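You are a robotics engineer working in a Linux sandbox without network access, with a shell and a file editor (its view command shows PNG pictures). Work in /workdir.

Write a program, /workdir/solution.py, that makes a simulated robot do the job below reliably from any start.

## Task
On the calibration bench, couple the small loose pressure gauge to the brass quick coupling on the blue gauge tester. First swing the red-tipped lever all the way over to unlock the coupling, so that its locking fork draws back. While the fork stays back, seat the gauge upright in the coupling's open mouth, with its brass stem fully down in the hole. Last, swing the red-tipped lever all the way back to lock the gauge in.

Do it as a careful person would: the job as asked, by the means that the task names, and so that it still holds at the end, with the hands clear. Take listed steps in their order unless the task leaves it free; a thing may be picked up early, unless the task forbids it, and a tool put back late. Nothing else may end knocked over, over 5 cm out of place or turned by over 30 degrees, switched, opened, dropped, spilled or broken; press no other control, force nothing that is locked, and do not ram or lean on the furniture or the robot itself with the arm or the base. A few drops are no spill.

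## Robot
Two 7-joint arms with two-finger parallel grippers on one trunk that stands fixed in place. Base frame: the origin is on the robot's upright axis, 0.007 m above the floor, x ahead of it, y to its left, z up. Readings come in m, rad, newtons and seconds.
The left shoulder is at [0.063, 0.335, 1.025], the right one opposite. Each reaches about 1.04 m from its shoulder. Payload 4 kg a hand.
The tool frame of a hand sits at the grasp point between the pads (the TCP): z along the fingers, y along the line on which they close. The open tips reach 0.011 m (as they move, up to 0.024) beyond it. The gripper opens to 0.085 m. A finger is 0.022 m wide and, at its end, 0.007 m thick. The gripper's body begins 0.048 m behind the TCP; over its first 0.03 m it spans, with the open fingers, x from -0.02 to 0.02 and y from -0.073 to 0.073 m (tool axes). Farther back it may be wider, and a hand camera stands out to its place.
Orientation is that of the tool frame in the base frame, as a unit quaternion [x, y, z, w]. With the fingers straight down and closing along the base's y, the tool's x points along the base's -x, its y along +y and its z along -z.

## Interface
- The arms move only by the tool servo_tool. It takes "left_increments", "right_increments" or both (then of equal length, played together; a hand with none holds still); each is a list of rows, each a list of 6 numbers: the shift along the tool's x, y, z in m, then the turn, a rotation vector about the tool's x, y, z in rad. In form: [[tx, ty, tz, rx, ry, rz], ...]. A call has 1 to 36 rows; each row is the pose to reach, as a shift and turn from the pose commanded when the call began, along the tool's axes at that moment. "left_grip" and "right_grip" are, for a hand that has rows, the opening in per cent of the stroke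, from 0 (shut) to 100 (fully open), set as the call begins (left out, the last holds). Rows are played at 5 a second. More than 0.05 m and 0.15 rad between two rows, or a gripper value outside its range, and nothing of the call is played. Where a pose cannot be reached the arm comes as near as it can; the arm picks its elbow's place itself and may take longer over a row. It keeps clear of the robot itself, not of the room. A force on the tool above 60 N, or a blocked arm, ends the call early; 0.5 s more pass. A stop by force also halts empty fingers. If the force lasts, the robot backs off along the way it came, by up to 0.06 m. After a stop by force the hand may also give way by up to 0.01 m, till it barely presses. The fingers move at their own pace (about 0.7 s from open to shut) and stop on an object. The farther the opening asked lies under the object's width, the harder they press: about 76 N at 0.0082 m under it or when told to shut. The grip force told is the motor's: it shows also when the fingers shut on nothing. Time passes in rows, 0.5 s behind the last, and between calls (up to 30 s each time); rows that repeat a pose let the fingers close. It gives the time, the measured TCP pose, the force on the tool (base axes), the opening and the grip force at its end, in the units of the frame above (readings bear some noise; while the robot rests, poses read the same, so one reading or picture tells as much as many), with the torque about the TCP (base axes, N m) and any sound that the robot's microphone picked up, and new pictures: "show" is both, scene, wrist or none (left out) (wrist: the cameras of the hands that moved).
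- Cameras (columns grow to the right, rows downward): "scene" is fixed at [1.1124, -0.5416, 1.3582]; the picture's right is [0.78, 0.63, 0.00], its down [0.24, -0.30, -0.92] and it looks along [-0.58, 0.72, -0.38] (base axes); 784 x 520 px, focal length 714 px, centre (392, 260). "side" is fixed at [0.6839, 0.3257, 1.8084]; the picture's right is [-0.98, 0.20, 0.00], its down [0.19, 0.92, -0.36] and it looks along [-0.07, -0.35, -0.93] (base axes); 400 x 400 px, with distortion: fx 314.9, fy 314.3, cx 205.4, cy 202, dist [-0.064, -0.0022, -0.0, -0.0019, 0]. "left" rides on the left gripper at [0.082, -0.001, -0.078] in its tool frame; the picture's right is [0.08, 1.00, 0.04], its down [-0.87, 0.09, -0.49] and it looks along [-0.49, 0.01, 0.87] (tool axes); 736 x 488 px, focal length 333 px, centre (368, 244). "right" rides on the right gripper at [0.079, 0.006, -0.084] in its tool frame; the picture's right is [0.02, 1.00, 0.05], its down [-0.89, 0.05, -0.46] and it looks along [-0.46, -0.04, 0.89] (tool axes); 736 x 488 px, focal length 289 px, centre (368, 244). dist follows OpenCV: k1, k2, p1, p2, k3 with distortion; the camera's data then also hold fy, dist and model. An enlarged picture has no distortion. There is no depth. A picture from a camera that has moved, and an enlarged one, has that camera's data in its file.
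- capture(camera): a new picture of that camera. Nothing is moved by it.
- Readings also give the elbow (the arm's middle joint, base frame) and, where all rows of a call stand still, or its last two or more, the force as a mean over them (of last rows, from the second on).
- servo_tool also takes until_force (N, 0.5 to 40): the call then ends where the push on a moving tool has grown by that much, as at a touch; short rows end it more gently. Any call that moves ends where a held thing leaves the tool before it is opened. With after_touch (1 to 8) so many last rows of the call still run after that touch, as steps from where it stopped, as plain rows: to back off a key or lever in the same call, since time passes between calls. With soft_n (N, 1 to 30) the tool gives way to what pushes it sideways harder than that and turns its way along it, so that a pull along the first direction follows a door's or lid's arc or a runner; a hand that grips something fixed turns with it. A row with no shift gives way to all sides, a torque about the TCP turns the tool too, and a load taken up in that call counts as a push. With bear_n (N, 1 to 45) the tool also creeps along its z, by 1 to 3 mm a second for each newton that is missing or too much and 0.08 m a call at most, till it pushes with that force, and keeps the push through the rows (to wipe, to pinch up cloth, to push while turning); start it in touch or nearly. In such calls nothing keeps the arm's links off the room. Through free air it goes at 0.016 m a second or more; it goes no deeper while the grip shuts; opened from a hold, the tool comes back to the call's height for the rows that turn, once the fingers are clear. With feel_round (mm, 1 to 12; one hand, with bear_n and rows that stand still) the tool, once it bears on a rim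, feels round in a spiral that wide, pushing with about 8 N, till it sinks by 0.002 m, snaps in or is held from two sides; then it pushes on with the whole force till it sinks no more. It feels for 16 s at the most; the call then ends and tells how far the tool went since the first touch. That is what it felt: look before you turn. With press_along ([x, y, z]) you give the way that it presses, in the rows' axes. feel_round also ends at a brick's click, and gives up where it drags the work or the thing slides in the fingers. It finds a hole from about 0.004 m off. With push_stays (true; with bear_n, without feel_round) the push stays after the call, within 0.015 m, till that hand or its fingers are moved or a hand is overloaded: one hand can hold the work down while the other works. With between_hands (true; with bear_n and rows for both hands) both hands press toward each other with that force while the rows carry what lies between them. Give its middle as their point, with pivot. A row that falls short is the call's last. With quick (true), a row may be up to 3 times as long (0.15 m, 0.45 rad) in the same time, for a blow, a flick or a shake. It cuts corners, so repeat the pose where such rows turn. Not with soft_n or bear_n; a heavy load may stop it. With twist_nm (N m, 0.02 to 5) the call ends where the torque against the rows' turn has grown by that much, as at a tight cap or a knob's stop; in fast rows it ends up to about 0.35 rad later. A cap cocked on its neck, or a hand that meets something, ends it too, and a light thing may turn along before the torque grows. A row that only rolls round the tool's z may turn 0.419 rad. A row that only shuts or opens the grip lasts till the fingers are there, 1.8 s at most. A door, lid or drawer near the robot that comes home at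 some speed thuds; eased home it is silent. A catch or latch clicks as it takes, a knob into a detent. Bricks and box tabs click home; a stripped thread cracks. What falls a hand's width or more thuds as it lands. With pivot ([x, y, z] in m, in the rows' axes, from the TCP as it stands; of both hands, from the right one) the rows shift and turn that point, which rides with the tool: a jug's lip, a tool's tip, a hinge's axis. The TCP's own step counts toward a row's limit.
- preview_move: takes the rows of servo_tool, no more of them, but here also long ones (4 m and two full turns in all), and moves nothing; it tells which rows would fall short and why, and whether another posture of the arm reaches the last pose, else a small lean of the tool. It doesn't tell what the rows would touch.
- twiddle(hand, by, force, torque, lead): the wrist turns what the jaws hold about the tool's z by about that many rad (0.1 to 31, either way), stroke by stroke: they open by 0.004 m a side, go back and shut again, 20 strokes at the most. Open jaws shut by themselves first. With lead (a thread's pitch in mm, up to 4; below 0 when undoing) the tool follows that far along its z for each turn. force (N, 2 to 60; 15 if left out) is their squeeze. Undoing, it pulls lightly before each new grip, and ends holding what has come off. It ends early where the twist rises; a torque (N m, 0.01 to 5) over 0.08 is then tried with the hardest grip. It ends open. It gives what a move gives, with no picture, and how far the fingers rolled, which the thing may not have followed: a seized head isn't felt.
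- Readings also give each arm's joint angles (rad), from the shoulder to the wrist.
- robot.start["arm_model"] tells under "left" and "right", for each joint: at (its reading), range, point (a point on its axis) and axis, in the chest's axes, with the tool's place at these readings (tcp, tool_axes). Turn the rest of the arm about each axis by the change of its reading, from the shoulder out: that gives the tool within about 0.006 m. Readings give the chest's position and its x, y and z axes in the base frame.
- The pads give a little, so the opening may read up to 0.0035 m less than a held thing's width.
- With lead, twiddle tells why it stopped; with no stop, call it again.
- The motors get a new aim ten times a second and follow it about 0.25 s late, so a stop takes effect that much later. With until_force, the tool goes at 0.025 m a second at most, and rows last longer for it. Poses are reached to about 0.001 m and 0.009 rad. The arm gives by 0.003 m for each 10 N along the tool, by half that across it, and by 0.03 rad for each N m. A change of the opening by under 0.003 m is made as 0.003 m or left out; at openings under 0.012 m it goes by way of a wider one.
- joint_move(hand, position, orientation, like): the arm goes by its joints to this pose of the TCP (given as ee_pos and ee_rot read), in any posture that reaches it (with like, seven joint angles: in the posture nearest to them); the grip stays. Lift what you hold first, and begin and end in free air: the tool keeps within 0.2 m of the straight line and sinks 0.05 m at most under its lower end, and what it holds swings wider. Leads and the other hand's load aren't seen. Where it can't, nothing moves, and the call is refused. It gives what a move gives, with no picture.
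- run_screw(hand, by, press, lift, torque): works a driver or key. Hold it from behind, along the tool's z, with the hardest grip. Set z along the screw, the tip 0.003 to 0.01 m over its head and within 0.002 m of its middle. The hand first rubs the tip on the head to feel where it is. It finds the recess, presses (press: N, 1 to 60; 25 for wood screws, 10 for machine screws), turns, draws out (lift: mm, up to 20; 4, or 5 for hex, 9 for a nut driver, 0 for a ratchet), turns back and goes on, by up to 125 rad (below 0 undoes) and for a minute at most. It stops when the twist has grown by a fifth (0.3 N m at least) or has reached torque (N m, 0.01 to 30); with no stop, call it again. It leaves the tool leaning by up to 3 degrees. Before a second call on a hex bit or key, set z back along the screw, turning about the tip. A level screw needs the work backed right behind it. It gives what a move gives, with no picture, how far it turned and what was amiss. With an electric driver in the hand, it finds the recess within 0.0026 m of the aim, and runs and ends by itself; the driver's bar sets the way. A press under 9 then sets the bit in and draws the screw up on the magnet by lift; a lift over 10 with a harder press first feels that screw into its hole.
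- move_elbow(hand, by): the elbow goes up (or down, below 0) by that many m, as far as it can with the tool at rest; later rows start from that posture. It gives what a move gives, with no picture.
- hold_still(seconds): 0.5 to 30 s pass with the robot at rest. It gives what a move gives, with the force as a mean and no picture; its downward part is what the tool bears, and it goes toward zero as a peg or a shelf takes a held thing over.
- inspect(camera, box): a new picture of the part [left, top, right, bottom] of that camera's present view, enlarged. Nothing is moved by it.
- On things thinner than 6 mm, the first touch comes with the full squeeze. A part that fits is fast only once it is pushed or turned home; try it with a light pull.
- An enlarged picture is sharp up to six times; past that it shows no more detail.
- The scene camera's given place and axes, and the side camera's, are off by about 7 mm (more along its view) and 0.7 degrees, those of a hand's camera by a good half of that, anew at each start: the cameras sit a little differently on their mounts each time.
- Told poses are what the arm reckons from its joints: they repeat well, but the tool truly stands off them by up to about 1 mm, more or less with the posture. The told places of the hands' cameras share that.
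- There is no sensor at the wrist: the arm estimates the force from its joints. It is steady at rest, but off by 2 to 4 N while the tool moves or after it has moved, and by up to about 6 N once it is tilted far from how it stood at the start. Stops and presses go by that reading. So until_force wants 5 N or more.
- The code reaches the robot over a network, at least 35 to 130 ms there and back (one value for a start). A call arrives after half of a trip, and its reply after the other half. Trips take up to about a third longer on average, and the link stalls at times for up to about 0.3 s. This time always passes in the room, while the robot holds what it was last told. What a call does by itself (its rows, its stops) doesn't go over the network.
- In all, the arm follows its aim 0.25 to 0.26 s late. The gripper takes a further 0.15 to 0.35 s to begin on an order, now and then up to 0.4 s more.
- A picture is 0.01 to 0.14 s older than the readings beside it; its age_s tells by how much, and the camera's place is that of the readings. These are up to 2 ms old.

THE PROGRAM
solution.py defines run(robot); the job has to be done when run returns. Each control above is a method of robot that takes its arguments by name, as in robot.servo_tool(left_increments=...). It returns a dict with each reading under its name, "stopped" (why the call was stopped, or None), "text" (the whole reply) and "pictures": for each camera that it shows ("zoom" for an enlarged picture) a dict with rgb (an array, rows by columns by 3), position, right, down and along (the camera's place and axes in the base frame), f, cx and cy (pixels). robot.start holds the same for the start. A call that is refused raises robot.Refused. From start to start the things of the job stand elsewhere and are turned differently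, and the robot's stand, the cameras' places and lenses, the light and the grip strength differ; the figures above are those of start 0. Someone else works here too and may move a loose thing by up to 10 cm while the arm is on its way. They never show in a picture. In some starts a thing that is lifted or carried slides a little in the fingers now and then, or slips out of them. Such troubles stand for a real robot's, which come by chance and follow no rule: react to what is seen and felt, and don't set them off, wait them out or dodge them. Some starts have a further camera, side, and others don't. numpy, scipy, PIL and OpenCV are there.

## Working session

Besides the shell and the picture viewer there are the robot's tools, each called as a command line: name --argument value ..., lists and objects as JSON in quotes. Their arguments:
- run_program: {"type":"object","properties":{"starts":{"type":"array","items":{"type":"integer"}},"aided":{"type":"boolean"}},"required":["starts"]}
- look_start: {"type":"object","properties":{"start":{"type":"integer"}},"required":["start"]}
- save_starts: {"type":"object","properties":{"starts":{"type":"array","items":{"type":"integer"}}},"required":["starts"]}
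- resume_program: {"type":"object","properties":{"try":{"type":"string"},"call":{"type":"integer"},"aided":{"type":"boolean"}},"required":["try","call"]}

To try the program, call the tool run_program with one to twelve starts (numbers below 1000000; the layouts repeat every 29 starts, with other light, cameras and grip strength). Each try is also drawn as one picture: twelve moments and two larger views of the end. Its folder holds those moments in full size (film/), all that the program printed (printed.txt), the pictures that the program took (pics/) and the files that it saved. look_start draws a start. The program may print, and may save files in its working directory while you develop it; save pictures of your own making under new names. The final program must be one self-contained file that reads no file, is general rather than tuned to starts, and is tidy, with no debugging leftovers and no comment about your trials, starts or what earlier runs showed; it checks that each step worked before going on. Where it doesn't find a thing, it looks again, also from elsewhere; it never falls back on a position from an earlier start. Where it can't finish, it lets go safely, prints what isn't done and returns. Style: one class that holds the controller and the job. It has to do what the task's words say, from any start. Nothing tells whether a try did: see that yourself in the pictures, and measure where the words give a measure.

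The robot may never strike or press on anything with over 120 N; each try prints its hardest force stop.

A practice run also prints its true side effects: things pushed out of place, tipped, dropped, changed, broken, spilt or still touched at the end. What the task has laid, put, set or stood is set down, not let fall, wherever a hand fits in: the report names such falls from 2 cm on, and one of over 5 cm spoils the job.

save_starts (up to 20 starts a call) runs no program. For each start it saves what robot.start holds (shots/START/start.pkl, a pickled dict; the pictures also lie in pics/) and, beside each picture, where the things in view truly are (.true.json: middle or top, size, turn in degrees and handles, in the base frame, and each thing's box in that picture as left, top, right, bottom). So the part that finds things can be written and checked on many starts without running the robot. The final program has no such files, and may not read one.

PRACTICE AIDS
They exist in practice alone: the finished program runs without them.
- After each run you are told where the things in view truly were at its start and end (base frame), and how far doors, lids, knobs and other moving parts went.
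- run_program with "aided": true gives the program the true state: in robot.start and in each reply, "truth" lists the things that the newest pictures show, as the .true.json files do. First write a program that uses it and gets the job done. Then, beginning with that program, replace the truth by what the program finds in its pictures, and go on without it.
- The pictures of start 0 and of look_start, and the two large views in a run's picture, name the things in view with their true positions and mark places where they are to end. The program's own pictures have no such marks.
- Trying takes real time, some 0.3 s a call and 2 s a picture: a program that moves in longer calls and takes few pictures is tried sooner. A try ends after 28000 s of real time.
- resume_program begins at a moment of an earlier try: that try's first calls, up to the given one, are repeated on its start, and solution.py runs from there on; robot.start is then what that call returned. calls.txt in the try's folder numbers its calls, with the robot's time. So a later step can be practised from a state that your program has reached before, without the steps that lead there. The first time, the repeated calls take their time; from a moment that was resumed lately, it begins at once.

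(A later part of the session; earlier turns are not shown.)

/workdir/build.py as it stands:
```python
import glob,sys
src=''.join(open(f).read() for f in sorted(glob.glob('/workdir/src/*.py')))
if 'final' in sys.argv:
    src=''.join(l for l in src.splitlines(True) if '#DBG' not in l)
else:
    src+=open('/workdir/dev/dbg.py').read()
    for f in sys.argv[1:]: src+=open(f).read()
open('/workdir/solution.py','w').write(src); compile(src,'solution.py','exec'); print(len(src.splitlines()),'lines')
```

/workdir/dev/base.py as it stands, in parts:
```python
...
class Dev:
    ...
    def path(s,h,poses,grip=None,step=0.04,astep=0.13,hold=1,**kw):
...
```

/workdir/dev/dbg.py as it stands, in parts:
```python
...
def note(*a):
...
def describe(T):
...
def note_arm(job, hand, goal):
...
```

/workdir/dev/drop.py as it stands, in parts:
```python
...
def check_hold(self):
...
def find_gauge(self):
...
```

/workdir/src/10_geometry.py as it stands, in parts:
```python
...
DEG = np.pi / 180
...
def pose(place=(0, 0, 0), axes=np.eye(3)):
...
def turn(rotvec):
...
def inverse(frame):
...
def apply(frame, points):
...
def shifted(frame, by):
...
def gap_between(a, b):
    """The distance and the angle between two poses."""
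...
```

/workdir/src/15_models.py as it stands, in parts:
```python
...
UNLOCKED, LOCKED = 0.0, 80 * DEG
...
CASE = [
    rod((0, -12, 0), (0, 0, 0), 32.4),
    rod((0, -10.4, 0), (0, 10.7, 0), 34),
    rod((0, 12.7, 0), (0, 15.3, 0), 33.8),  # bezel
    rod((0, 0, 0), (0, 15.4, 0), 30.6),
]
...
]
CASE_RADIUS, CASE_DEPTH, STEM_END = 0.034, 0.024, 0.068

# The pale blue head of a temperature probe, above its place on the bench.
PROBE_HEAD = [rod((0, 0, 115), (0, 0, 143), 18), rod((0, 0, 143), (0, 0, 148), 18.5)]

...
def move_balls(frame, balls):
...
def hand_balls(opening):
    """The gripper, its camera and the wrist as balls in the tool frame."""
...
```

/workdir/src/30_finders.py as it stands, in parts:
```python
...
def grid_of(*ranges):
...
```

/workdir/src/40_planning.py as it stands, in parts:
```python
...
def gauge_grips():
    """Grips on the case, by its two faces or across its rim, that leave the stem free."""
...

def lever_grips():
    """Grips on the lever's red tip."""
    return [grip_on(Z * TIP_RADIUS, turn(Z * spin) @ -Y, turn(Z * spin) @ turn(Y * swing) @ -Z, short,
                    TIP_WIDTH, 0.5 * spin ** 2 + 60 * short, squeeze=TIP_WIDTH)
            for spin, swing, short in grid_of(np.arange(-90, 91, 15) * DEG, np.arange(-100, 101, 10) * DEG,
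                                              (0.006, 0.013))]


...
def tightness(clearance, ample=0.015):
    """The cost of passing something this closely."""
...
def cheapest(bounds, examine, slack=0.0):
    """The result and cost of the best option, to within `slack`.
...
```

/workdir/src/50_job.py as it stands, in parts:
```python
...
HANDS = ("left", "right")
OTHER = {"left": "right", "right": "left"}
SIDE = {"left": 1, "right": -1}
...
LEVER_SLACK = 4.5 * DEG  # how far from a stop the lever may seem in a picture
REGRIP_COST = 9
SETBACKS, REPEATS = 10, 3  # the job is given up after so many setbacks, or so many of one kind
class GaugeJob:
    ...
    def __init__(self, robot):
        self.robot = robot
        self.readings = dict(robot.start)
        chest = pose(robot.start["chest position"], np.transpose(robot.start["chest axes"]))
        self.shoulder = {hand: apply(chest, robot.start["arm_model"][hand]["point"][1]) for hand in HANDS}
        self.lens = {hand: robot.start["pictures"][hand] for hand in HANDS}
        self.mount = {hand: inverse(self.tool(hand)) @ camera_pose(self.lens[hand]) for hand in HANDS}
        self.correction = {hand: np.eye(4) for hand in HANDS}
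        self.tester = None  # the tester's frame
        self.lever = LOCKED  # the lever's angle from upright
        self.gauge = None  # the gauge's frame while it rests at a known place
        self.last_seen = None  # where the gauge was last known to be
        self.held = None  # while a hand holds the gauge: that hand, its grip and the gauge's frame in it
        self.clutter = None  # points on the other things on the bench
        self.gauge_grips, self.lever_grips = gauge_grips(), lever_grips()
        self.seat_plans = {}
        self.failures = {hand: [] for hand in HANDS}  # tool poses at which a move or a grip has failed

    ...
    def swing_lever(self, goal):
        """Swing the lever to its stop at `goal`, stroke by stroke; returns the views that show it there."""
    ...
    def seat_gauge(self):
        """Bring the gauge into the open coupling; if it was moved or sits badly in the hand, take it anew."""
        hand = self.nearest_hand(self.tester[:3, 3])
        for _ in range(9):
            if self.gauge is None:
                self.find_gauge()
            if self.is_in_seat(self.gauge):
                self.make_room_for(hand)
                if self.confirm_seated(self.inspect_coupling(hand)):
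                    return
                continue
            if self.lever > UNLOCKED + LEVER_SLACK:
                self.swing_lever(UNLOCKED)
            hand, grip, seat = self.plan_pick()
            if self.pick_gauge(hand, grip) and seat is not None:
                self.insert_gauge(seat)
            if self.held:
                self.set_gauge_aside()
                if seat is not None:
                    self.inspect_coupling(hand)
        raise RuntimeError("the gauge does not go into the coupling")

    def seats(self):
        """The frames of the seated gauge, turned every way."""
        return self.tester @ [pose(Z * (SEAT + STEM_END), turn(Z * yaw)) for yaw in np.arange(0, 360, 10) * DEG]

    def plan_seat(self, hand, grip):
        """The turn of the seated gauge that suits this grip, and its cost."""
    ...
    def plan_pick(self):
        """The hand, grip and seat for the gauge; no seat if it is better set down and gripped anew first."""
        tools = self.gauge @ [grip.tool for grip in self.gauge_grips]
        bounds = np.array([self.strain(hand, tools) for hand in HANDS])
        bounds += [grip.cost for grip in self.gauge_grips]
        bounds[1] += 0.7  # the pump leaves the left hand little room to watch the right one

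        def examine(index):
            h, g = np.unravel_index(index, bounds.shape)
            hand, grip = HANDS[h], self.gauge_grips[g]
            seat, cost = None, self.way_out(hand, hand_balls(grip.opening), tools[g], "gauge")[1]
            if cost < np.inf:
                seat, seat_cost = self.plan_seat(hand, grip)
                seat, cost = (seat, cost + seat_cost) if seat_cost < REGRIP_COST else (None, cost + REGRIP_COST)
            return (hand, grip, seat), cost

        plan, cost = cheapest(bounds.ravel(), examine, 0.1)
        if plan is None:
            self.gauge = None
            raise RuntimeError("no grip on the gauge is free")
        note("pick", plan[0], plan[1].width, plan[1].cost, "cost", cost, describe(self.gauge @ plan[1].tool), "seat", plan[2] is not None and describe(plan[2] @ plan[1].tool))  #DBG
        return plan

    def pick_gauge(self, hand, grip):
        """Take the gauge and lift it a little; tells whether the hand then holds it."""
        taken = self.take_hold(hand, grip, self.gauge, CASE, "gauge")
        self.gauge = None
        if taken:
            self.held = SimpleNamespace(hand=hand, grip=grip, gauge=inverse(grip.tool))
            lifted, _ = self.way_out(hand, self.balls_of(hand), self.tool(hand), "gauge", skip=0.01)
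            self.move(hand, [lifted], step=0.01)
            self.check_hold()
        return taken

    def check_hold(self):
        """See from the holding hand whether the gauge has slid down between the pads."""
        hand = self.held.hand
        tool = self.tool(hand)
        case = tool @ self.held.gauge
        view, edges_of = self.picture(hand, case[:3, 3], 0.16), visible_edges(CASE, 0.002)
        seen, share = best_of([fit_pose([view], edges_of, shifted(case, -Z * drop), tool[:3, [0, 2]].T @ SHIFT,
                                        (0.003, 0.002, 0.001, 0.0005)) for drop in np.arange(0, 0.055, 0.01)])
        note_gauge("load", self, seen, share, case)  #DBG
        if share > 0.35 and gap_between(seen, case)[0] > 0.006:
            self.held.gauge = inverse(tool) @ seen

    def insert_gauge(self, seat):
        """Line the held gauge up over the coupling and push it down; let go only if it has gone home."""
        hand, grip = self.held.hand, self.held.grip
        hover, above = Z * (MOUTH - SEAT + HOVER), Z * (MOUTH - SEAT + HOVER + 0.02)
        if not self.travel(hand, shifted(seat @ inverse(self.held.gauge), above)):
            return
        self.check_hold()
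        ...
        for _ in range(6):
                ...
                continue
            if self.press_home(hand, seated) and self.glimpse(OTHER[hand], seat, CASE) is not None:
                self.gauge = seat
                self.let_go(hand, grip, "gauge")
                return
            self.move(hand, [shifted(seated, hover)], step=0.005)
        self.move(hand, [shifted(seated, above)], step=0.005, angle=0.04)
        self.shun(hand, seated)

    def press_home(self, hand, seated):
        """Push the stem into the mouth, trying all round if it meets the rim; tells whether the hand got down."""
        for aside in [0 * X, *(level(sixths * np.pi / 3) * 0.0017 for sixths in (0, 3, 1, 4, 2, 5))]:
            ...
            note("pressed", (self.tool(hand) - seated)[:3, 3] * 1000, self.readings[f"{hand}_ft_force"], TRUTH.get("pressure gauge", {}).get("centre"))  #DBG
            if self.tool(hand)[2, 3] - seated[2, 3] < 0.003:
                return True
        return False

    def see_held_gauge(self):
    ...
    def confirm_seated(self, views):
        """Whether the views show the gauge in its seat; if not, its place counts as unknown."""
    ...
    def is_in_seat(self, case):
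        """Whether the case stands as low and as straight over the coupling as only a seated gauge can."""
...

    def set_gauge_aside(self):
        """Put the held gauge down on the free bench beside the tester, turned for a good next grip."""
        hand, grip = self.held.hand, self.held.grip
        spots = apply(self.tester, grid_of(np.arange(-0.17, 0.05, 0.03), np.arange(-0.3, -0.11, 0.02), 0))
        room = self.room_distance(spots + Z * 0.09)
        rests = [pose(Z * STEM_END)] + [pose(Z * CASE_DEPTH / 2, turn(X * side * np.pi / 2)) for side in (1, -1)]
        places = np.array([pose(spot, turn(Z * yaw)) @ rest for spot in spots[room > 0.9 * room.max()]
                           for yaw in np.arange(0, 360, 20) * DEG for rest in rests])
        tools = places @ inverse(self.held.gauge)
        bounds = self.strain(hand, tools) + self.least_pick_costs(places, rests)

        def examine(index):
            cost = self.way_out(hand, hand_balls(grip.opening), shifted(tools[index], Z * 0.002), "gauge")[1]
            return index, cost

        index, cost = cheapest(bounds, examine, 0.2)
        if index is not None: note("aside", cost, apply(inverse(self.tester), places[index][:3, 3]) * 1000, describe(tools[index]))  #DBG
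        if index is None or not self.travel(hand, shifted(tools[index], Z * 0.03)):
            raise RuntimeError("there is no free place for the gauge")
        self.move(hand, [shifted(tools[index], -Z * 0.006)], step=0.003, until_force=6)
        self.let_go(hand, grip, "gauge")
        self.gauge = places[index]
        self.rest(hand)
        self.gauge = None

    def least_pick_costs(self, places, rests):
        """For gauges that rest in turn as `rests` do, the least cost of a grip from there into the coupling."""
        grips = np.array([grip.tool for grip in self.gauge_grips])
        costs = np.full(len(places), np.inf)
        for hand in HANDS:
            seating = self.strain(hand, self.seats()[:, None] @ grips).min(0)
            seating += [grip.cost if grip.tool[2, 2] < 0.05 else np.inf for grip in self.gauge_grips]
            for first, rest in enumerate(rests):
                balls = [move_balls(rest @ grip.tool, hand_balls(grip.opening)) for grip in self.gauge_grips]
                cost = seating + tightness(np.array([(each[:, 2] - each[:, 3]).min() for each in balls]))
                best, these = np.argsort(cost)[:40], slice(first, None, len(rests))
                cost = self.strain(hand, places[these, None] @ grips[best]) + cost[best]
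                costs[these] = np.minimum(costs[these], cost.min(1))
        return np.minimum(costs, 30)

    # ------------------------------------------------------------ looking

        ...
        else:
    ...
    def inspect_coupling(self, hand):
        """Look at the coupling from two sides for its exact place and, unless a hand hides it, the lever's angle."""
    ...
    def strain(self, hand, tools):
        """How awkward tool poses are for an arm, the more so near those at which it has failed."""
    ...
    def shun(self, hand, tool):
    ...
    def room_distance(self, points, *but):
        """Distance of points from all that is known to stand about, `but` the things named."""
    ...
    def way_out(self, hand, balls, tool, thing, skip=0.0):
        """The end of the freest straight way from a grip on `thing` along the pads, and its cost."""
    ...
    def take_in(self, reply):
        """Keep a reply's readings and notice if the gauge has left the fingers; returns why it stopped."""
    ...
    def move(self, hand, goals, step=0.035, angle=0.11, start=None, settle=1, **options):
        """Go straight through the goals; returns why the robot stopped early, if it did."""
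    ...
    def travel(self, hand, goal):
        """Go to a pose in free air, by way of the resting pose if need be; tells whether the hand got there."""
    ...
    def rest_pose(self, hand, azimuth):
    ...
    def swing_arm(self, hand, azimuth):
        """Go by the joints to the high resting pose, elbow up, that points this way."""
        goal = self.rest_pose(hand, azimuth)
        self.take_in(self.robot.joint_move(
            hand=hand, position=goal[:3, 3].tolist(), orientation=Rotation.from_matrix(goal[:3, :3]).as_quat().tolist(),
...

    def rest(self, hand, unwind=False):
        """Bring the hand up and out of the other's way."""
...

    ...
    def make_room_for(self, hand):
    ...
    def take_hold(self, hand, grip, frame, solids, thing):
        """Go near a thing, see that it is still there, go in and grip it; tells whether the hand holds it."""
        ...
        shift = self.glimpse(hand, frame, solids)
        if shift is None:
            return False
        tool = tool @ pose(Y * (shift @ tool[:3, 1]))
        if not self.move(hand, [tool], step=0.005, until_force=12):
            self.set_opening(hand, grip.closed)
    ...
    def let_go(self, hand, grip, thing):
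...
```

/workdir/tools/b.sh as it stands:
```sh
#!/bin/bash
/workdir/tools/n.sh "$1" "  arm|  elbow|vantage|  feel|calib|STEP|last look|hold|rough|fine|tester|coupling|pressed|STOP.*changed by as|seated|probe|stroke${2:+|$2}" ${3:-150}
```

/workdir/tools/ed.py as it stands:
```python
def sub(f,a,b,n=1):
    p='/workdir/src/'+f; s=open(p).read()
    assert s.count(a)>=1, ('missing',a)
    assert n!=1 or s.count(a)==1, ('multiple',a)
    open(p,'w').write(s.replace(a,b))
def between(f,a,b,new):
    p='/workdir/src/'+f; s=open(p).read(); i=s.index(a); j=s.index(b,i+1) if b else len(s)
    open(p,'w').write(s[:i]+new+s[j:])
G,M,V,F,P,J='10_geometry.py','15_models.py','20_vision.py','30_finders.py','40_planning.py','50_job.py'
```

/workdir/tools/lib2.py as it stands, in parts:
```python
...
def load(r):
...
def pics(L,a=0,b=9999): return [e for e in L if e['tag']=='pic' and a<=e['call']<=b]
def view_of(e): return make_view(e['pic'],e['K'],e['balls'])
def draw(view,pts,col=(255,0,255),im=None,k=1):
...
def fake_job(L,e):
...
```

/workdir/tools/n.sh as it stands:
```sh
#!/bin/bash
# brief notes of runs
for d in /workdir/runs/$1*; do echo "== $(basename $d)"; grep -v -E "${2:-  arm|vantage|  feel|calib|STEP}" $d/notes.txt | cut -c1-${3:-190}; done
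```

```bash
cd /workdir/tools; cat > /tmp/e.py <<'E'
from ed import *
sub(M,'''CASE_RADIUS, CASE_DEPTH, STEM_END = 0.034, 0.024, 0.068
''','''CASE_RADIUS, CASE_DEPTH, STEM_END = 0.034, 0.024, 0.068
# The ways in which the gauge rests without rolling: on its stem, on its back, on its dial.
RESTS = np.array([pose(Z * STEM_END), *(pose(Z * CASE_DEPTH / 2, turn(X * side * np.pi / 2)) for side in (1, -1))])
''')
sub(P,'''def lever_grips():''','''def bench_costs(grip):
    """For each way in which the gauge rests, the cost of how near this grip comes to the bench."""
    balls = move_balls(grip.tool, hand_balls(grip.opening))
    return tightness(np.array([(apply(rest, balls[:, :3])[:, 2] - balls[:, 3]).min() for rest in RESTS]))


def lever_grips():''')
sub(J,'REGRIP_COST = 9','REGRIP_COST = 8  # the cost of setting the gauge down on the way, to take it otherwise')
sub(J,'''        self.held = None  # while a hand holds the gauge: that hand, its grip and the gauge's frame in it''',
'''        self.held = None  # for a held gauge: the hand, the grip, its frame in the hand and where it was taken''')
between(J,'''        for _ in range(9):
            if self.gauge is None:''','    def seats(self):','''        for _ in range(9):
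            if self.held:
                self.set_gauge_aside()
                self.inspect_coupling(hand)
            if self.gauge is None:
                self.find_gauge()
            if self.is_in_seat(self.gauge):
                self.make_room_for(hand)
                if self.confirm_seated(self.inspect_coupling(hand)):
                    return
                continue
            if self.lever > UNLOCKED + LEVER_SLACK:
                self.swing_lever(UNLOCKED)
            hand, grip, seat = self.plan_pick()
            if self.pick_gauge(hand, grip) and seat is not None:
                self.insert_gauge(seat)
        raise RuntimeError("the gauge does not go into the coupling")

''')
between(J,'''        bounds[1] += 0.7''','''        plan, cost = cheapest(bounds.ravel(), examine, 0.1)''','''        bounds[1] += 0.7  # the pump leaves the left hand little room to watch the right one
        places, onward = self.free_places()

        def examine(index):
            h, g = np.unravel_index(index, bounds.shape)
            hand, grip = HANDS[h], self.gauge_grips[g]
            cost = self.way_out(hand, hand_balls(grip.opening), tools[g], "gauge")[1]
            if cost == np.inf:
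                return None, cost
            seat, direct = self.plan_seat(hand, grip)
            detour = REGRIP_COST + (self.strain(hand, places @ grip.tool) + bench_costs(grip) + onward).min()
            return (hand, grip, seat if direct < detour else None), cost + min(direct, detour)

''')
between(J,'''        taken = self.take_hold(hand, grip, self.gauge, CASE''','''            lifted, _ =''','''        taken = self.take_hold(hand, grip, self.gauge, CASE, "gauge")
        origin, self.gauge = self.gauge, None
        if taken:
            self.held = SimpleNamespace(hand=hand, grip=grip, gauge=inverse(grip.tool), origin=origin)
''')
sub(J,'"""See from the holding hand whether the gauge has slid down between the pads."""','"""See from the holding hand whether the gauge has slid up or down between the pads."""')
sub(J,'np.arange(0, 0.055, 0.01)','np.arange(-0.02, 0.055, 0.01)')
between(J,'''            if self.press_home(hand, seated) and''','''        self.move(hand, [shifted(seated, above)]''','''            self.press_home(hand, seated)
            self.check_hold()
            if self.is_in_seat(self.tool(hand) @ self.held.gauge):
                self.gauge = seat
                self.let_go(hand, grip, "gauge")
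                return
            seated = seat @ inverse(self.held.gauge)
''')
sub(J,'''        """Push the stem into the mouth, trying all round if it meets the rim; tells whether the hand got down."""''','''        """Push the stem into the mouth till it bears, trying all round if it meets the rim."""''')
sub(J,'''            if self.tool(hand)[2, 3] - seated[2, 3] < 0.003:
                return True
        return False
''','''            if self.tool(hand)[2, 3] - seated[2, 3] < 0.003:
                break
''')
between(J,'    def set_gauge_aside(self):','    # ------------------------------------------------------------ looking','''    def set_gauge_aside(self):
        """Put the held gauge down on the free bench, turned for a good next grip, or else back where it was."""
        hand, grip = self.held.hand, self.held.grip
        self.rest(OTHER[hand])
        places, onward = self.free_places()
        places = np.array([*places.reshape(-1, 4, 4), self.held.origin])
        tools = places @ inverse(self.held.gauge)

        def examine(index):
            cost = self.way_out(hand, hand_balls(grip.opening), shifted(tools[index], Z * 0.002), "gauge")[1]
            return index, cost

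        index, cost = cheapest(self.strain(hand, tools) + np.append(onward + bench_costs(grip), 50), examine, 0.2)
        if index is not None: note("aside", cost, apply(inverse(self.tester), places[index][:3, 3]) * 1000, describe(tools[index]))  #DBG
        if index is None or not self.travel(hand, shifted(tools[index], Z * 0.03)):
            raise RuntimeError("there is no free place for the gauge")
        self.move(hand, [shifted(tools[index], -Z * 0.006)], step=0.003, until_force=6)
        self.gauge = places[index]
        try:
            self.let_go(hand, grip, "gauge")
            self.rest(hand)
        finally:
            self.gauge = None

    def free_places(self):
        """Frames for the gauge at rest beside the tester, and for each the least cost of seating it from there."""
        spots = apply(self.tester, grid_of(np.arange(-0.17, 0.05, 0.03), np.arange(-0.3, -0.11, 0.02), 0))
        room = self.room_distance(spots + Z * 0.09, "gauge")
        places = np.array([pose(spot, turn(Z * yaw)) @ RESTS for spot in spots[room > 0.9 * room.max()]
                           for yaw in np.arange(0, 360, 20) * DEG])
        grips = np.array([grip.tool for grip in self.gauge_grips])
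        taking = np.array([bench_costs(grip) + grip.cost for grip in self.gauge_grips])
        taking[grips[:, 2, 2] > 0.05] = np.inf  # fingers that point up along the gauge cannot seat it
        costs = np.full(places.shape[:2], 30.0)
        for hand in HANDS:
            seating = self.strain(hand, self.seats()[:, None] @ grips).min(0)
            for rest, cost in enumerate(taking.T + seating):
                best = np.argsort(cost)[:40]
                strains = self.strain(hand, places[:, rest, None] @ grips[best])
                costs[:, rest] = np.minimum(costs[:, rest], (strains + cost[best]).min(1))
        return places, costs

''')
between(J,'''        goal = self.rest_pose(hand, azimuth)
        self.take_in(self.robot.joint_move(''','    def rest(self','''        for aim in azimuth + SIDE[hand] * np.array([0, 15, 35]) * DEG:
            goal = self.rest_pose(hand, aim)
            with suppress(self.robot.Refused):
                self.take_in(self.robot.joint_move(
                    hand=hand, position=goal[:3, 3].tolist(),
                    orientation=Rotation.from_matrix(goal[:3, :3]).as_quat().tolist(),
                    like=[float(-SIDE[hand] * aim), -0.17, 0, 1.47, 0, 0.97, 0]))
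                note_arm(self, hand, goal)  #DBG
                return
            note("REFUSED swing", hand, self.readings[f"{hand}_joint angles"])  #DBG

''')
sub(J,'"""Go by the joints to the high resting pose, elbow up, that points this way."""','"""Go by the joints to the high resting pose, elbow up, that points this way or, failing that, further out."""')
between(J,'''        if shift is None:
            return False
        tool = tool @''','''        tool = tool @ pose(Y''','''        if shift is None:
            self.shun(hand, tool)
            return False
''')
E
python3 - < /tmp/e.py; cd ..; cat > tools/replan.py <<'E'
import sys; sys.path.insert(0,'tools')
from lib2 import *
for r in sys.argv[1:]:
    L=load(r); e=[p for p in pics(L) if p['gauge'] is not None][0]; j=fake_job(L,e); j.lever=0; j.held=None
    seen=[]
    for p in pics(L):
        g=p['gauge']
        if g is not None and not j.is_in_seat(g) and any(x['tag']=='fine' and np.allclose(x['frame'][:3,3],g[:3,3],atol=.002) for x in L) and not any(gap_between(g,s)[0]<0.01 for s in seen) and len(seen)<2:
            g=[x['frame'] for x in L if x['tag']=='fine' and np.allclose(x['frame'][:3,3],g[:3,3],atol=.002)][0]
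            seen.append(g); j.gauge=g; t=time.time(); print(r,end=' ')
            try: j.plan_pick()
            except RuntimeError as x: print(x)
            print('    t',round(time.time()-t,1))
E
python3 tools/replan.py 027_start27 027_start33 027_start43 020_start5 021_start13 021_start16 021_start12 022_start23
```

```text
027_start27 0/0 pick left 0.024 0 cost 0.691 (az -38 tilt 80 roll 2) seat (az 5 tilt 80 roll 0)
    t 0.2
027_start27 no grip on the gauge is free
    t 0.5
027_start33 0/0 pick left 0.024 0 cost 0.505 (az -41 tilt 70 roll 0) seat (az -24 tilt 70 roll -0)
    t 0.2
027_start33 0/0 pick right 0.068 3.1 cost 26.5 (az -8 tilt 60 roll -3) seat False
    t 0.3
027_start43 0/0 pick left 0.024 0 cost 0.628 (az 17 tilt 50 roll 0) seat (az -15 tilt 50 roll 0)
    t 0.2
027_start43 no grip on the gauge is free
    t 0.4
020_start5 0/0 pick left 0.024 0 cost 0.306 (az -38 tilt 80 roll 0) seat (az -4 tilt 80 roll -0)
    t 0.2
020_start5 0/0 pick left 0.024 0 cost 0.106 (az -39 tilt 70 roll 0) seat (az -14 tilt 70 roll -0)
    t 0.2
021_start13 0/0 pick right 0.068 2.7 cost 8.0 (az -14 tilt 63 roll 53) seat (az 9 tilt 63 roll 53)
    t 1.4
021_start16 0/0 pick right 0.068 2.7 cost 5.6 (az 5 tilt 72 roll 49) seat (az 4 tilt 69 roll 49)
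    t 0.8
021_start12 0/0 pick left 0.068 2.7 cost 6.7 (az -59 tilt 46 roll -80) seat (az -20 tilt 46 roll -80)
    t 1.1
022_start23 0/0 pick left 0.024 1.2 cost 2.1 (az -82 tilt 60 roll 0) seat (az -22 tilt 60 roll 0)
    t 0.4
```

```bash
cd /workdir; grep -E "probe 0.[2-9]| fine " runs/020_start5/notes.txt | cut -c1-120; python3 - <<'E'
import sys; sys.path.insert(0,'tools')
from lib2 import *
L=load('020_start5'); P=pics(L); ims=[]
print([ (p['call'],p['cam'],None if p['gauge'] is None else (p['gauge'][:2,3]*1000).round().tolist()) for p in P if p['call']<136])
C=L[-1]['clutter']; top=C[np.argsort(-C[:,2])]; top=top[np.unique(np.rint(top[:,:2]/.003),axis=0,return_index=True)[1]]
for e in (P[6],P[8]): ims.append(cv2.resize(draw(view_of(e),top),(640,424)))
cv2.imwrite('v/m.png',np.hstack(ims)[...,::-1])
E
```

```text
36/26 probe 0.464 [741.3 -384.4 854.0]
36/26 probe 0.57 [729.8 -147.3 854.0]
36/26 probe 0.599 [712.7 -248.1 854.0]
65/35 fine 0.667 at [-16.8 -209.4 67.6] tilt 0.354 yaw -37.6 stem 0.411 | err [0.9 -3.1 1.6] tilt 0 yaw 143.0
233/127 probe 0.486 [714.8 -246.7 851.8]
233/127 probe 0.571 [731.5 -145.4 851.8]
250/134 fine 0.621 at [-134.9 -117.0 69.0] tilt 0.205 yaw -38.7 stem 0.49 | err [-0.3 0.7 0.8] tilt 0 yaw 141.0
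[(3, 'left', None), (4, 'left', None), (5, 'right', None), (6, 'right', None), (7, 'left', None), (8, 'right', None), (13, 'right', None), (16, 'right', None), (20, 'right', None), (23, 'right', None), (26, 'right', None), (30, 'right', [909.0, -95.0]), (35, 'right', [909.0, -95.0]), (40, 'left', [909.0, -96.0]), (45, 'left', [909.0, -96.0]), (53, 'left', [909.0, -96.0]), (70, 'left', [909.0, -96.0]), (80, 'left', [909.0, -96.0]), (84, 'left', [909.0, -96.0]), (95, 'right', [909.0, -96.0]), (113, 'left', None), (116, 'left', None), (120, 'left', None), (123, 'left', None), (127, 'left', None), (130, 'left', [798.0, 3.0]), (134, 'left', [798.0, 3.0])]
```

View /workdir/v/m.png

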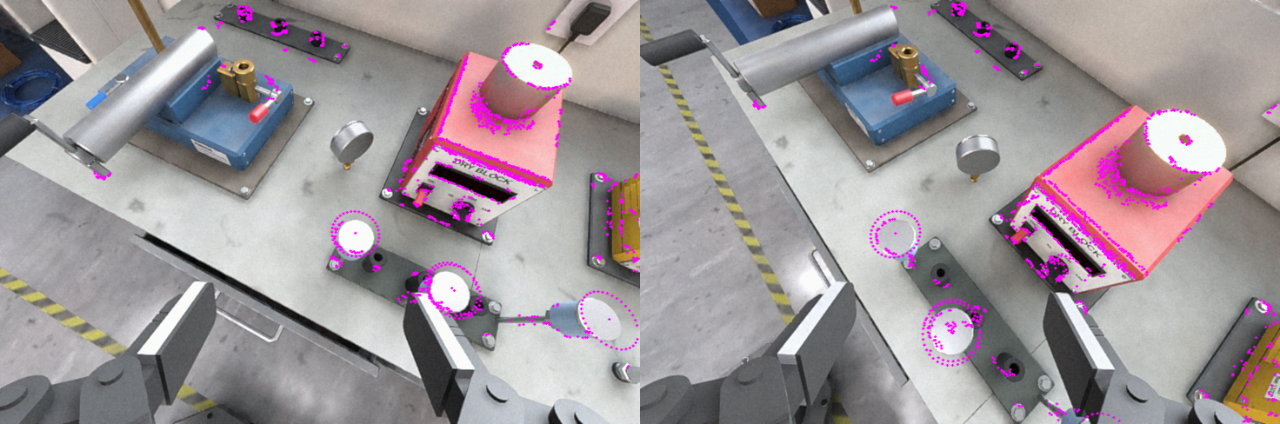

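```bash
cd /workdir; python3 build.py
```

```text
1619 lines
```

run_program --starts '[34,40,49,56,57,41,42,52]' --aided true

```text
start 34: the program ran to its end; ended at 476 s after 244 calls; force stops 0; side effects: none; picture: runs/028_start34/film.png
truly, at the start (base frame, m): gauge comparator port lock middle [0.902, 0.056, 0.943], turned to 80.0 degrees (shut 0.0, open 80.0); pressure gauge middle [0.908, -0.093, 0.903], turned 143.0 degrees; gauge comparator test port top [0.939, 0.11, 0.952], turned -94.0 degrees; gauge comparator screw pump middle [0.691, 0.227, 0.994], turned to -0.0 degrees (shut 0.0, open 3600.0); temperature probe middle [0.73, -0.145, 0.93], turned -93.0 degrees; temperature probe middle [0.714, -0.247, 0.93], turned -53.0 degrees
truly, at the end (base frame, m): gauge comparator port lock middle [0.935, 0.054, 0.97], turned to 0.0 degrees (shut 0.0, open 80.0); pressure gauge middle [0.727, -0.087, 0.864], turned 103.0 degrees; gauge comparator test port top [0.939, 0.11, 0.952], turned -94.0 degrees; temperature probe middle [0.743, -0.384, 0.93], turned -128.0 degrees; temperature probe middle [0.714, -0.247, 0.93], turned -53.0 degrees; gauge comparator screw pump middle [0.691, 0.227, 0.994], turned to -0.0 degrees (shut 0.0, open 3600.0)
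truly, parts that move: gauge comparator port lock turns from 0 (shut) to 80 (open) degrees: 80 at the start, -0 to 80 on the way, 0 at the end; gauge comparator screw pump turns from 0 (shut) to 3600 (open) degrees: -0 at the start, -0 to -0 on the way, -0 at the end; dry block calibrator power switch turns from 0 (shut) to 56 (open) degrees: -0 at the start, -0 to -0 on the way, -0 at the end; dry block calibrator heat knob turns from 0 (shut) to 120 (open) degrees: 0 at the start, 0 to 0 on the way, 0 at the end; gauge comparator locking fork slides from 0 (shut) to 18 (open) mm: 18 at the start, -0 to 18 on the way, 0 at the end; calibration bench gauges drawer slides from 0 (shut) to 326 (open) mm: 54.8 at the start, 54.8 to 54.8 on the way, 54.8 at the end; vibration calibrator power switch turns from 0 (shut) to 56 (open) degrees: -0 at the start, -0 to -0 on the way, -0 at the end; gauge comparator vent valve turns from 0 (shut) to 90 (open) degrees: 0 at the start, 0 to 0 on the way, 0 at the end
Not done: seating the gauge, locking the gauge in (no grip on the gauge is free).

start 40: the program ran to its end; ended at 386 s after 191 calls; force stops 0; side effects: none; picture: runs/028_start40/film.png
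truly, at the start (base frame, m): gauge comparator port lock middle [0.775, 0.052, 0.938], turned to 80.0 degrees (shut 0.0, open 80.0); pressure gauge middle [0.612, -0.091, 0.899], turned -178.0 degrees; gauge comparator test port top [0.804, 0.11, 0.948], turned -87.0 degrees; gauge comparator screw pump middle [0.544, 0.195, 0.99], turned to -0.0 degrees (shut 0.0, open 3600.0); temperature probe middle [0.653, -0.21, 0.926], turned -87.0 degrees; temperature probe middle [0.657, -0.28, 0.926], turned -87.0 degrees; temperature probe middle [0.661, -0.349, 0.926], turned -87.0 degrees; gauge comparator vent valve middle [0.676, 0.313, 0.916], turned to 0.0 degrees (shut 0.0, open 90.0); dry block calibrator power switch middle [0.777, -0.23, 0.897], turned to -0.0 degrees (shut 0.0, open 56.0); dry block calibrator heat knob middle [0.785, -0.294, 0.9], turned to 0.0 degrees (shut 0.0, open 120.0)
truly, at the end (base frame, m): gauge comparator port lock middle [0.775, 0.052, 0.938], turned to 80.0 degrees (shut 0.0, open 80.0); pressure gauge middle [0.804, 0.11, 0.999], turned 163.0 degrees; gauge comparator test port top [0.804, 0.11, 0.948], turned -87.0 degrees; temperature probe middle [0.661, -0.349, 0.926], turned -87.0 degrees; temperature probe middle [0.657, -0.28, 0.926], turned -87.0 degrees; temperature probe middle [0.653, -0.21, 0.926], turned -87.0 degrees; gauge comparator screw pump middle [0.544, 0.195, 0.99], turned to -0.0 degrees (shut 0.0, open 3600.0)
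truly, parts that move: gauge comparator port lock turns from 0 (shut) to 80 (open) degrees: 80 at the start, -0 to 80 on the way, 80 at the end; gauge comparator screw pump turns from 0 (shut) to 3600 (open) degrees: -0 at the start, -0 to -0 on the way, -0 at the end; gauge comparator vent valve turns from 0 (shut) to 90 (open) degrees: 0 at the start, 0 to 0 on the way, 0 at the end; dry block calibrator power switch turns from 0 (shut) to 56 (open) degrees: -0 at the start, -0 to -0 on the way, -0 at the end; dry block calibrator heat knob turns from 0 (shut) to 120 (open) degrees: 0 at the start, 0 to 0 on the way, 0 at the end; gauge comparator locking fork slides from 0 (shut) to 18 (open) mm: 18 at the start, -0 to 18 on the way, 18 at the end; calibration bench gauges drawer slides from 0 (shut) to 326 (open) mm: 0 at the start, 0 to 0 on the way, 0 at the end; vibration calibrator power switch turns from 0 (shut) to 56 (open) degrees: -0 at the start, -0 to -0 on the way, -0 at the end

start 49: the program ran to its end; ended at 389 s after 206 calls; force stops 0; side effects: none; picture: runs/028_start49/film.png
truly, at the start (base frame, m): gauge comparator port lock middle [0.773, -0.03, 0.947], turned to 80.0 degrees (shut 0.0, open 80.0); pressure gauge middle [0.612, -0.009, 0.907], turned -126.0 degrees; gauge comparator test port top [0.806, 0.025, 0.956], turned -91.0 degrees; gauge comparator screw pump middle [0.552, 0.128, 0.998], turned to -0.0 degrees (shut 0.0, open 3600.0); temperature probe middle [0.633, -0.283, 0.934], turned -91.0 degrees; gauge comparator vent valve middle [0.692, 0.236, 0.924], turned to 0.0 degrees (shut 0.0, open 90.0); temperature probe middle [0.632, -0.353, 0.934], turned -91.0 degrees
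truly, at the end (base frame, m): gauge comparator port lock middle [0.773, -0.03, 0.947], turned to 80.0 degrees (shut 0.0, open 80.0); pressure gauge middle [0.806, 0.026, 1.007], turned -150.0 degrees; gauge comparator test port top [0.806, 0.025, 0.956], turned -91.0 degrees; temperature probe middle [0.632, -0.423, 0.934], turned -91.0 degrees; temperature probe middle [0.632, -0.353, 0.934], turned -91.0 degrees; temperature probe middle [0.633, -0.283, 0.934], turned -91.0 degrees
truly, parts that move: gauge comparator port lock turns from 0 (shut) to 80 (open) degrees: 80 at the start, -0 to 80 on the way, 80 at the end; gauge comparator screw pump turns from 0 (shut) to 3600 (open) degrees: -0 at the start, -0 to -0 on the way, -0 at the end; gauge comparator vent valve turns from 0 (shut) to 90 (open) degrees: 0 at the start, 0 to 0 on the way, 0 at the end; dry block calibrator power switch turns from 0 (shut) to 56 (open) degrees: -0 at the start, -0 to -0 on the way, -0 at the end; dry block calibrator heat knob turns from 0 (shut) to 120 (open) degrees: 0 at the start, 0 to 0 on the way, 0 at the end; gauge comparator locking fork slides from 0 (shut) to 18 (open) mm: 18 at the start, -0 to 18 on the way, 18 at the end; calibration bench gauges drawer slides from 0 (shut) to 326 (open) mm: 0 at the start, 0 to 0 on the way, 0 at the end

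start 56: the program ran to its end; ended at 377 s after 198 calls; force stops 0; side effects: none; picture: runs/028_start56/film.png
truly, at the start (base frame, m): gauge comparator port lock middle [0.875, 0.077, 0.943], turned to 80.0 degrees (shut 0.0, open 80.0); pressure gauge middle [0.921, -0.102, 0.903], turned -40.0 degrees; gauge comparator test port top [0.903, 0.136, 0.952], turned -85.0 degrees; gauge comparator screw pump middle [0.641, 0.215, 0.995], turned to -0.0 degrees (shut 0.0, open 3600.0)
truly, at the end (base frame, m): gauge comparator port lock middle [0.875, 0.077, 0.943], turned to 80.0 degrees (shut 0.0, open 80.0); pressure gauge middle [0.903, 0.135, 1.003], turned 4.0 degrees; gauge comparator test port top [0.903, 0.136, 0.952], turned -85.0 degrees; temperature probe middle [0.769, -0.326, 0.93], turned -85.0 degrees; gauge comparator screw pump middle [0.641, 0.215, 0.995], turned to 0.0 degrees (shut 0.0, open 3600.0)
truly, parts that move: gauge comparator port lock turns from 0 (shut) to 80 (open) degrees: 80 at the start, -0 to 80 on the way, 80 at the end; gauge comparator screw pump turns from 0 (shut) to 3600 (open) degrees: -0 at the start, -0 to -0 on the way, 0 at the end; dry block calibrator power switch turns from 0 (shut) to 56 (open) degrees: -0 at the start, -0 to -0 on the way, -0 at the end; dry block calibrator heat knob turns from 0 (shut) to 120 (open) degrees: 0 at the start, 0 to 0 on the way, 0 at the end; gauge comparator locking fork slides from 0 (shut) to 18 (open) mm: 18 at the start, -0 to 18 on the way, 18 at the end; vibration calibrator power switch turns from 0 (shut) to 56 (open) degrees: -0 at the start, -0 to -0 on the way, -0 at the end; calibration bench gauges drawer slides from 0 (shut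) to 326 (open) mm: 0 at the start, 0 to 0 on the way, 0 at the end; gauge comparator vent valve turns from 0 (shut) to 90 (open) degrees: 0 at the start, 0 to 0 on the way, 0 at the end

start 57: the program ran to its end; ended at 381 s after 199 calls; force stops 1, the hardest at 60 N; side effects: none; picture: runs/028_start57/film.png
truly, at the start (base frame, m): gauge comparator port lock middle [0.892, -0.089, 0.933], turned to 80.0 degrees (shut 0.0, open 80.0); pressure gauge middle [0.927, -0.222, 0.893], turned 136.0 degrees; gauge comparator test port top [0.929, -0.036, 0.942], turned -94.0 degrees; gauge comparator screw pump middle [0.682, 0.084, 0.984], turned to -0.0 degrees (shut 0.0, open 3600.0)
truly, at the end (base frame, m): gauge comparator port lock middle [0.892, -0.089, 0.933], turned to 80.0 degrees (shut 0.0, open 80.0); pressure gauge middle [0.927, -0.036, 0.993], turned 116.0 degrees; gauge comparator test port top [0.929, -0.036, 0.942], turned -94.0 degrees; temperature probe middle [0.702, -0.403, 0.92], turned -109.0 degrees; temperature probe middle [0.716, -0.5, 0.92], turned -100.0 degrees; temperature probe middle [0.714, -0.28, 0.92], turned -79.0 degrees
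truly, parts that move: gauge comparator port lock turns from 0 (shut) to 80 (open) degrees: 80 at the start, -0 to 80 on the way, 80 at the end; gauge comparator screw pump turns from 0 (shut) to 3600 (open) degrees: -0 at the start, -0 to -0 on the way, -0 at the end; dry block calibrator power switch turns from 0 (shut) to 56 (open) degrees: -0 at the start, -0 to -0 on the way, -0 at the end; dry block calibrator heat knob turns from 0 (shut) to 120 (open) degrees: 0 at the start, 0 to 0 on the way, 0 at the end; gauge comparator locking fork slides from 0 (shut) to 18 (open) mm: 18 at the start, 0 to 18 on the way, 18 at the end; vibration calibrator power switch turns from 0 (shut) to 56 (open) degrees: -0 at the start, -0 to -0 on the way, -0 at the end; gauge comparator vent valve turns from 0 (shut) to 90 (open) degrees: 0 at the start, 0 to 0 on the way, 0 at the end; calibration bench gauges drawer slides from 0 (shut) to 326 (open) mm: 56 at the start, 56 to 56 on the way, 56 at the end

start 41: the program ran to its end; ended at 410 s after 197 calls; force stops 0; side effects: none; picture: runs/028_start41/film.png
truly, at the start (base frame, m): gauge comparator port lock middle [0.802, 0.116, 0.947], turned to 80.0 degrees (shut 0.0, open 80.0); pressure gauge middle [0.782, -0.116, 0.907], turned 107.0 degrees; gauge comparator test port top [0.828, 0.175, 0.956], turned -84.0 degrees; gauge comparator screw pump middle [0.564, 0.247, 0.998], turned to -0.0 degrees (shut 0.0, open 3600.0); temperature probe middle [0.667, -0.194, 0.934], turned -40.0 degrees; gauge comparator vent valve middle [0.69, 0.371, 0.924], turned to 0.0 degrees (shut 0.0, open 90.0); temperature probe middle [0.712, -0.121, 0.934], turned -59.0 degrees; temperature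 probe middle [0.707, -0.291, 0.934], turned -84.0 degrees; gauge comparator locking fork middle [0.827, 0.187, 0.966], slid to 0.018 (shut 0.0, open 0.018)
truly, at the end (base frame, m): gauge comparator port lock middle [0.802, 0.116, 0.947], turned to 80.0 degrees (shut 0.0, open 80.0); pressure gauge middle [0.829, 0.174, 1.007], turned 146.0 degrees; gauge comparator test port top [0.828, 0.175, 0.956], turned -84.0 degrees; temperature probe middle [0.707, -0.291, 0.934], turned -84.0 degrees; gauge comparator screw pump middle [0.564, 0.247, 0.998], turned to -0.0 degrees (shut 0.0, open 3600.0); temperature probe middle [0.667, -0.194, 0.934], turned -40.0 degrees
truly, parts that move: gauge comparator port lock turns from 0 (shut) to 80 (open) degrees: 80 at the start, -0 to 80 on the way, 80 at the end; gauge comparator screw pump turns from 0 (shut) to 3600 (open) degrees: -0 at the start, -0 to -0 on the way, -0 at the end; gauge comparator vent valve turns from 0 (shut) to 90 (open) degrees: 0 at the start, 0 to 0 on the way, 0 at the end; gauge comparator locking fork slides from 0 (shut) to 18 (open) mm: 18 at the start, -0 to 18 on the way, 18 at the end; dry block calibrator power switch turns from 0 (shut) to 56 (open) degrees: -0 at the start, -0 to -0 on the way, -0 at the end; dry block calibrator heat knob turns from 0 (shut) to 120 (open) degrees: 0 at the start, 0 to 0 on the way, 0 at the end; calibration bench gauges drawer slides from 0 (shut) to 326 (open) mm: 0 at the start, 0 to 0 on the way, 0 at the end; vibration calibrator power switch turns from 0 (shut) to 56 (open) degrees: -0 at the start, -0 to -0 on the way, -0 at the end

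start 42: the program ran to its end; ended at 391 s after 210 calls; force stops 0; side effects: none; picture: runs/028_start42/film.png
truly, at the start (base frame, m): gauge comparator port lock middle [0.884, 0.0, 0.948], turned to 80.0 degrees (shut 0.0, open 80.0); pressure gauge middle [0.955, -0.173, 0.908], turned -135.0 degrees; gauge comparator test port top [0.918, 0.055, 0.957], turned -92.0 degrees; gauge comparator screw pump middle [0.666, 0.163, 0.999], turned to -0.0 degrees (shut 0.0, open 3600.0); temperature probe middle [0.715, -0.207, 0.935], turned -125.0 degrees
truly, at the end (base frame, m): gauge comparator port lock middle [0.884, 0.0, 0.948], turned to 80.0 degrees (shut 0.0, open 80.0); pressure gauge middle [0.918, 0.057, 1.008], turned -111.0 degrees; gauge comparator test port top [0.918, 0.055, 0.957], turned -92.0 degrees; temperature probe middle [0.735, -0.39, 0.935], turned -92.0 degrees; temperature probe middle [0.762, -0.314, 0.935], turned -100.0 degrees
truly, parts that move: gauge comparator port lock turns from 0 (shut) to 80 (open) degrees: 80 at the start, -0 to 80 on the way, 80 at the end; gauge comparator screw pump turns from 0 (shut) to 3600 (open) degrees: -0 at the start, -0 to -0 on the way, -0 at the end; dry block calibrator power switch turns from 0 (shut) to 56 (open) degrees: -0 at the start, -0 to -0 on the way, -0 at the end; dry block calibrator heat knob turns from 0 (shut) to 120 (open) degrees: 0 at the start, 0 to 0 on the way, 0 at the end; gauge comparator locking fork slides from 0 (shut) to 18 (open) mm: 18 at the start, 0 to 18 on the way, 18 at the end; calibration bench gauges drawer slides from 0 (shut) to 326 (open) mm: 0 at the start, 0 to 0 on the way, 0 at the end; gauge comparator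 vent valve turns from 0 (shut) to 90 (open) degrees: 0 at the start, 0 to 0 on the way, 0 at the end; calibration bench sensors drawer slides from 0 (shut) to 326 (open) mm: 43.8 at the start, 43.8 to 43.8 on the way, 43.8 at the end

start 52: the program ran to its end; ended at 355 s after 187 calls; force stops 0; side effects: none; picture: runs/028_start52/film.png
truly, at the start (base frame, m): gauge comparator port lock middle [0.806, -0.02, 0.942], turned to 80.0 degrees (shut 0.0, open 80.0); pressure gauge middle [0.575, -0.283, 0.902], turned 98.0 degrees; gauge comparator test port top [0.841, 0.035, 0.951], turned -92.0 degrees; gauge comparator screw pump middle [0.59, 0.145, 0.993], turned to -0.0 degrees (shut 0.0, open 3600.0); temperature probe middle [0.638, -0.277, 0.929], turned -107.0 degrees; temperature probe middle [0.675, -0.341, 0.929], turned -99.0 degrees
truly, at the end (base frame, m): gauge comparator port lock middle [0.806, -0.02, 0.942], turned to 80.0 degrees (shut 0.0, open 80.0); pressure gauge middle [0.841, 0.036, 1.002], turned 158.0 degrees; gauge comparator test port top [0.841, 0.035, 0.951], turned -92.0 degrees; temperature probe middle [0.653, -0.408, 0.929], turned -92.0 degrees; temperature probe middle [0.675, -0.341, 0.929], turned -99.0 degrees; temperature probe middle [0.638, -0.277, 0.929], turned -107.0 degrees
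truly, parts that move: gauge comparator port lock turns from 0 (shut) to 80 (open) degrees: 80 at the start, -0 to 80 on the way, 80 at the end; gauge comparator screw pump turns from 0 (shut) to 3600 (open) degrees: -0 at the start, -0 to -0 on the way, -0 at the end; dry block calibrator power switch turns from 0 (shut) to 56 (open) degrees: -0 at the start, -0 to -0 on the way, -0 at the end; dry block calibrator heat knob turns from 0 (shut) to 120 (open) degrees: 0 at the start, 0 to 0 on the way, 0 at the end; gauge comparator locking fork slides from 0 (shut) to 18 (open) mm: 18 at the start, -0 to 18 on the way, 18 at the end; gauge comparator vent valve turns from 0 (shut) to 90 (open) degrees: 0 at the start, 0 to 0 on the way, 0 at the end; calibration bench gauges drawer slides from 0 (shut) to 326 (open) mm: 0 at the start, 0 to 0 on the way, 0 at the end; vibration calibrator power switch turns from 0 (shut) to 56 (open) degrees: -0 at the start, -0 to -0 on the way, -0 at the end
```

```bash
cd /workdir; sed -n '/STEP seating/,$p' runs/028_start34/notes.txt | grep -v -E "probe|vantage|  arm|  elbow|rough" | cut -c1-230 | head -12; echo; grep -n -B5 -A3 -E "STOP" runs/028_start57/notes.txt | grep -v vantage | cut -c1-170 | head -30; for s in 40 49 56 41 42 52; do tools/b.sh 028_start$s " load | held " 130; done
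```

```text
209/106 STEP seating the gauge
209/106 pick left 0.024 0 cost 0.323 (az -37 tilt 80 roll -0) seat (az -4 tilt 80 roll 0)
238/117 last look 4 0.599 [-2.4 -0.8 -1.4]
243/119 hold 0.024 24.6 [-2.7 -0.1 -3.4] [-0.4 -0.2 1.0]
245/121 load 0.602 at [-17.6 -203.3 125.2] tilt 0.156 yaw -37.2 off [-0.8 0.6 -2.7] foot [-0.8 0.6 -2.7] | err [0.2 0.9 -1.6] tilt 0 yaw 142.0
247/123 LOST stopped in row 4 (left hand): the held thing left the tool; the commanded pose is now the measured one 0.0192 {'name': 'pressure gauge', 'centre': [0.73, -0.085, 0.873], 'size': [0.068, 0.024, 0.102], 'yaw': 110.0, 't
252/125 SETBACK the gauge slipped out of the fingers
260/129 STEP seating the gauge
305/159 fine 0.508 at [-181.7 -206.3 11.7] tilt 89.8 yaw -77.3 stem 0.317 | err [0.6 -0.9 0.7] tilt 90 yaw 103.0
305/159 SETBACK no grip on the gauge is free
324/163 STEP seating the gauge
358/187 SHORT right hand would fall short: row 6, 7, 8, 9, 10 (row 6: joint 7 at its end (1 is at the shoulder); short by 0.019 m and 0.087 rad; another posture of the arm reaches the last pose) [1.1 0.5 0.8 1.9 2.1 -0.2 -2.4]

66-186/103   arm left [0.9 0.3 0.6 2.0 0.5 -0.3 -0.6] elbow z 142.9 off 1.1 0.471
68-191/107   arm left [-0.2 1.0 0.4 1.0 1.4 -1.4 -1.2] elbow z 123.8 off 0.554 0.293
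69-191/108 coupling 0.555 [929.1 -34.2 844.7] -4.4 err [-0.1 1.8 2.7] 0.151 lever 0 1 true 0
70-191/108 held 0.555 at [-0.9 -1.3 202.1] tilt 4.0 yaw -64.3 off [-0.5 2.1 2.3] foot [4.4 0.4 2.5] stem 0.416 | err [0.2 1.2 2.8] tilt 3 yaw 116.0
71:199/110 STOP stopped in row 24 (right hand): the force on the tool changed by as mu [1.7 0.3 0.6]
72-199/110 pressed [-0.7 0.6 -0.3] [1.7 0.3 0.6] [0.9 -0.0 1.0]
73-199/111 load 0.604 at [-0.8 -2.4 166.1] tilt 0.417 yaw -64.2 off [-0.3 -2.9 -1.7] foot [-0.3 -2.9 -1.7] | err [0.2 -1.5 0.8] tilt 1 yaw 116.0
74-222/117   arm left [-0.2 -0.2 0.0 1.5 -0.0 1.0 0.0] elbow z 144.0 off 0.458 0.158
--
97-297/154   feel 82.3 aim 88.0 true 80.0 F [6.7 0.4 1.5] M [0.9 0.0 0.3]
98-297/155   feel 83.2 aim 90.0 true 80.0 F [8.9 2.6 2.0] M [-0.2 0.4 -0.1]
99-298/156   feel 83.4 aim 92.0 true 80.0 F [7.3 0.6 -0.3] M [-0.2 0.1 -0.6]
100-299/157   feel 82.7 aim 94.0 true 77.5 F [16.6 -9.1 6.2] M [0.7 3.7 0.8]
101-302/158   feel 83.3 aim 96.0 true 77.8 F [15.6 2.3 8.9] M [0.5 0.1 0.2]
102:303/159 STOP stopped in row 1 (right hand): the force on the tool passed its limit  [5.7 0.3 7.1]
103-303/159   feel 75.4 aim 98.0 true 67.0 F [8.3 0.7 -3.7] M [-0.5 -0.5 0.3]
105-314/164   elbow right 0.381 [1.1 1.5 1.2 1.5 -1.0 -0.7 -0.4] 104.9 0.998
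== 028_start40
58/34 SHORT right hand would fall short: row 5 (row 5: joint 3 at its end (1 is at the shoulder); short by 0.008 m and 0.035 rad; 
182/94 pick left 0.024 0 cost 0.448 (az 3 tilt 40 roll -0) seat (az -17 tilt 40 roll 0)
== 028_start49
178/94 pick right 0.024 0 cost 0.871 (az 54 tilt 50 roll 0) seat (az 30 tilt 50 roll -0)
209/115 NO WAY left
== 028_start56
186/96 pick left 0.024 0 cost 0.648 (az -38 tilt 80 roll 0) seat (az 5 tilt 80 roll 0)
== 028_start41
50/31 SHORT right hand would fall short: row 14, 15, 16, 17, 18, 19 (row 14: joint 1 at its end (1 is at the shoulder); short by 0
202/99 pick left 0.068 2.7 cost 6.9 (az -59 tilt 46 roll -80) seat (az -20 tilt 46 roll -80)
205/101 SHORT left hand would fall short: row 14, 15, 16, 17, 18, 19 (row 14: joint 7 at its end (1 is at the shoulder); short by 
== 028_start42
153/90 pick right 0.068 2.7 cost 7.7 (az -14 tilt 63 roll 53) seat (az 9 tilt 63 roll 53)
190/112 NO WAY left
197/115 NO WAY left
197/115 SHUN left (az 5 tilt 88 roll 0)
197/115 NO WAY left
198/116 NO WAY left
198/116 SHUN left (az -3 tilt 88 roll 0)
225/129 SETBACK the left hand has no free way back
== 028_start52
161/88 pick left 0.024 1.2 cost 2.1 (az -82 tilt 60 roll -0) seat (az -22 tilt 60 roll -0)
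```

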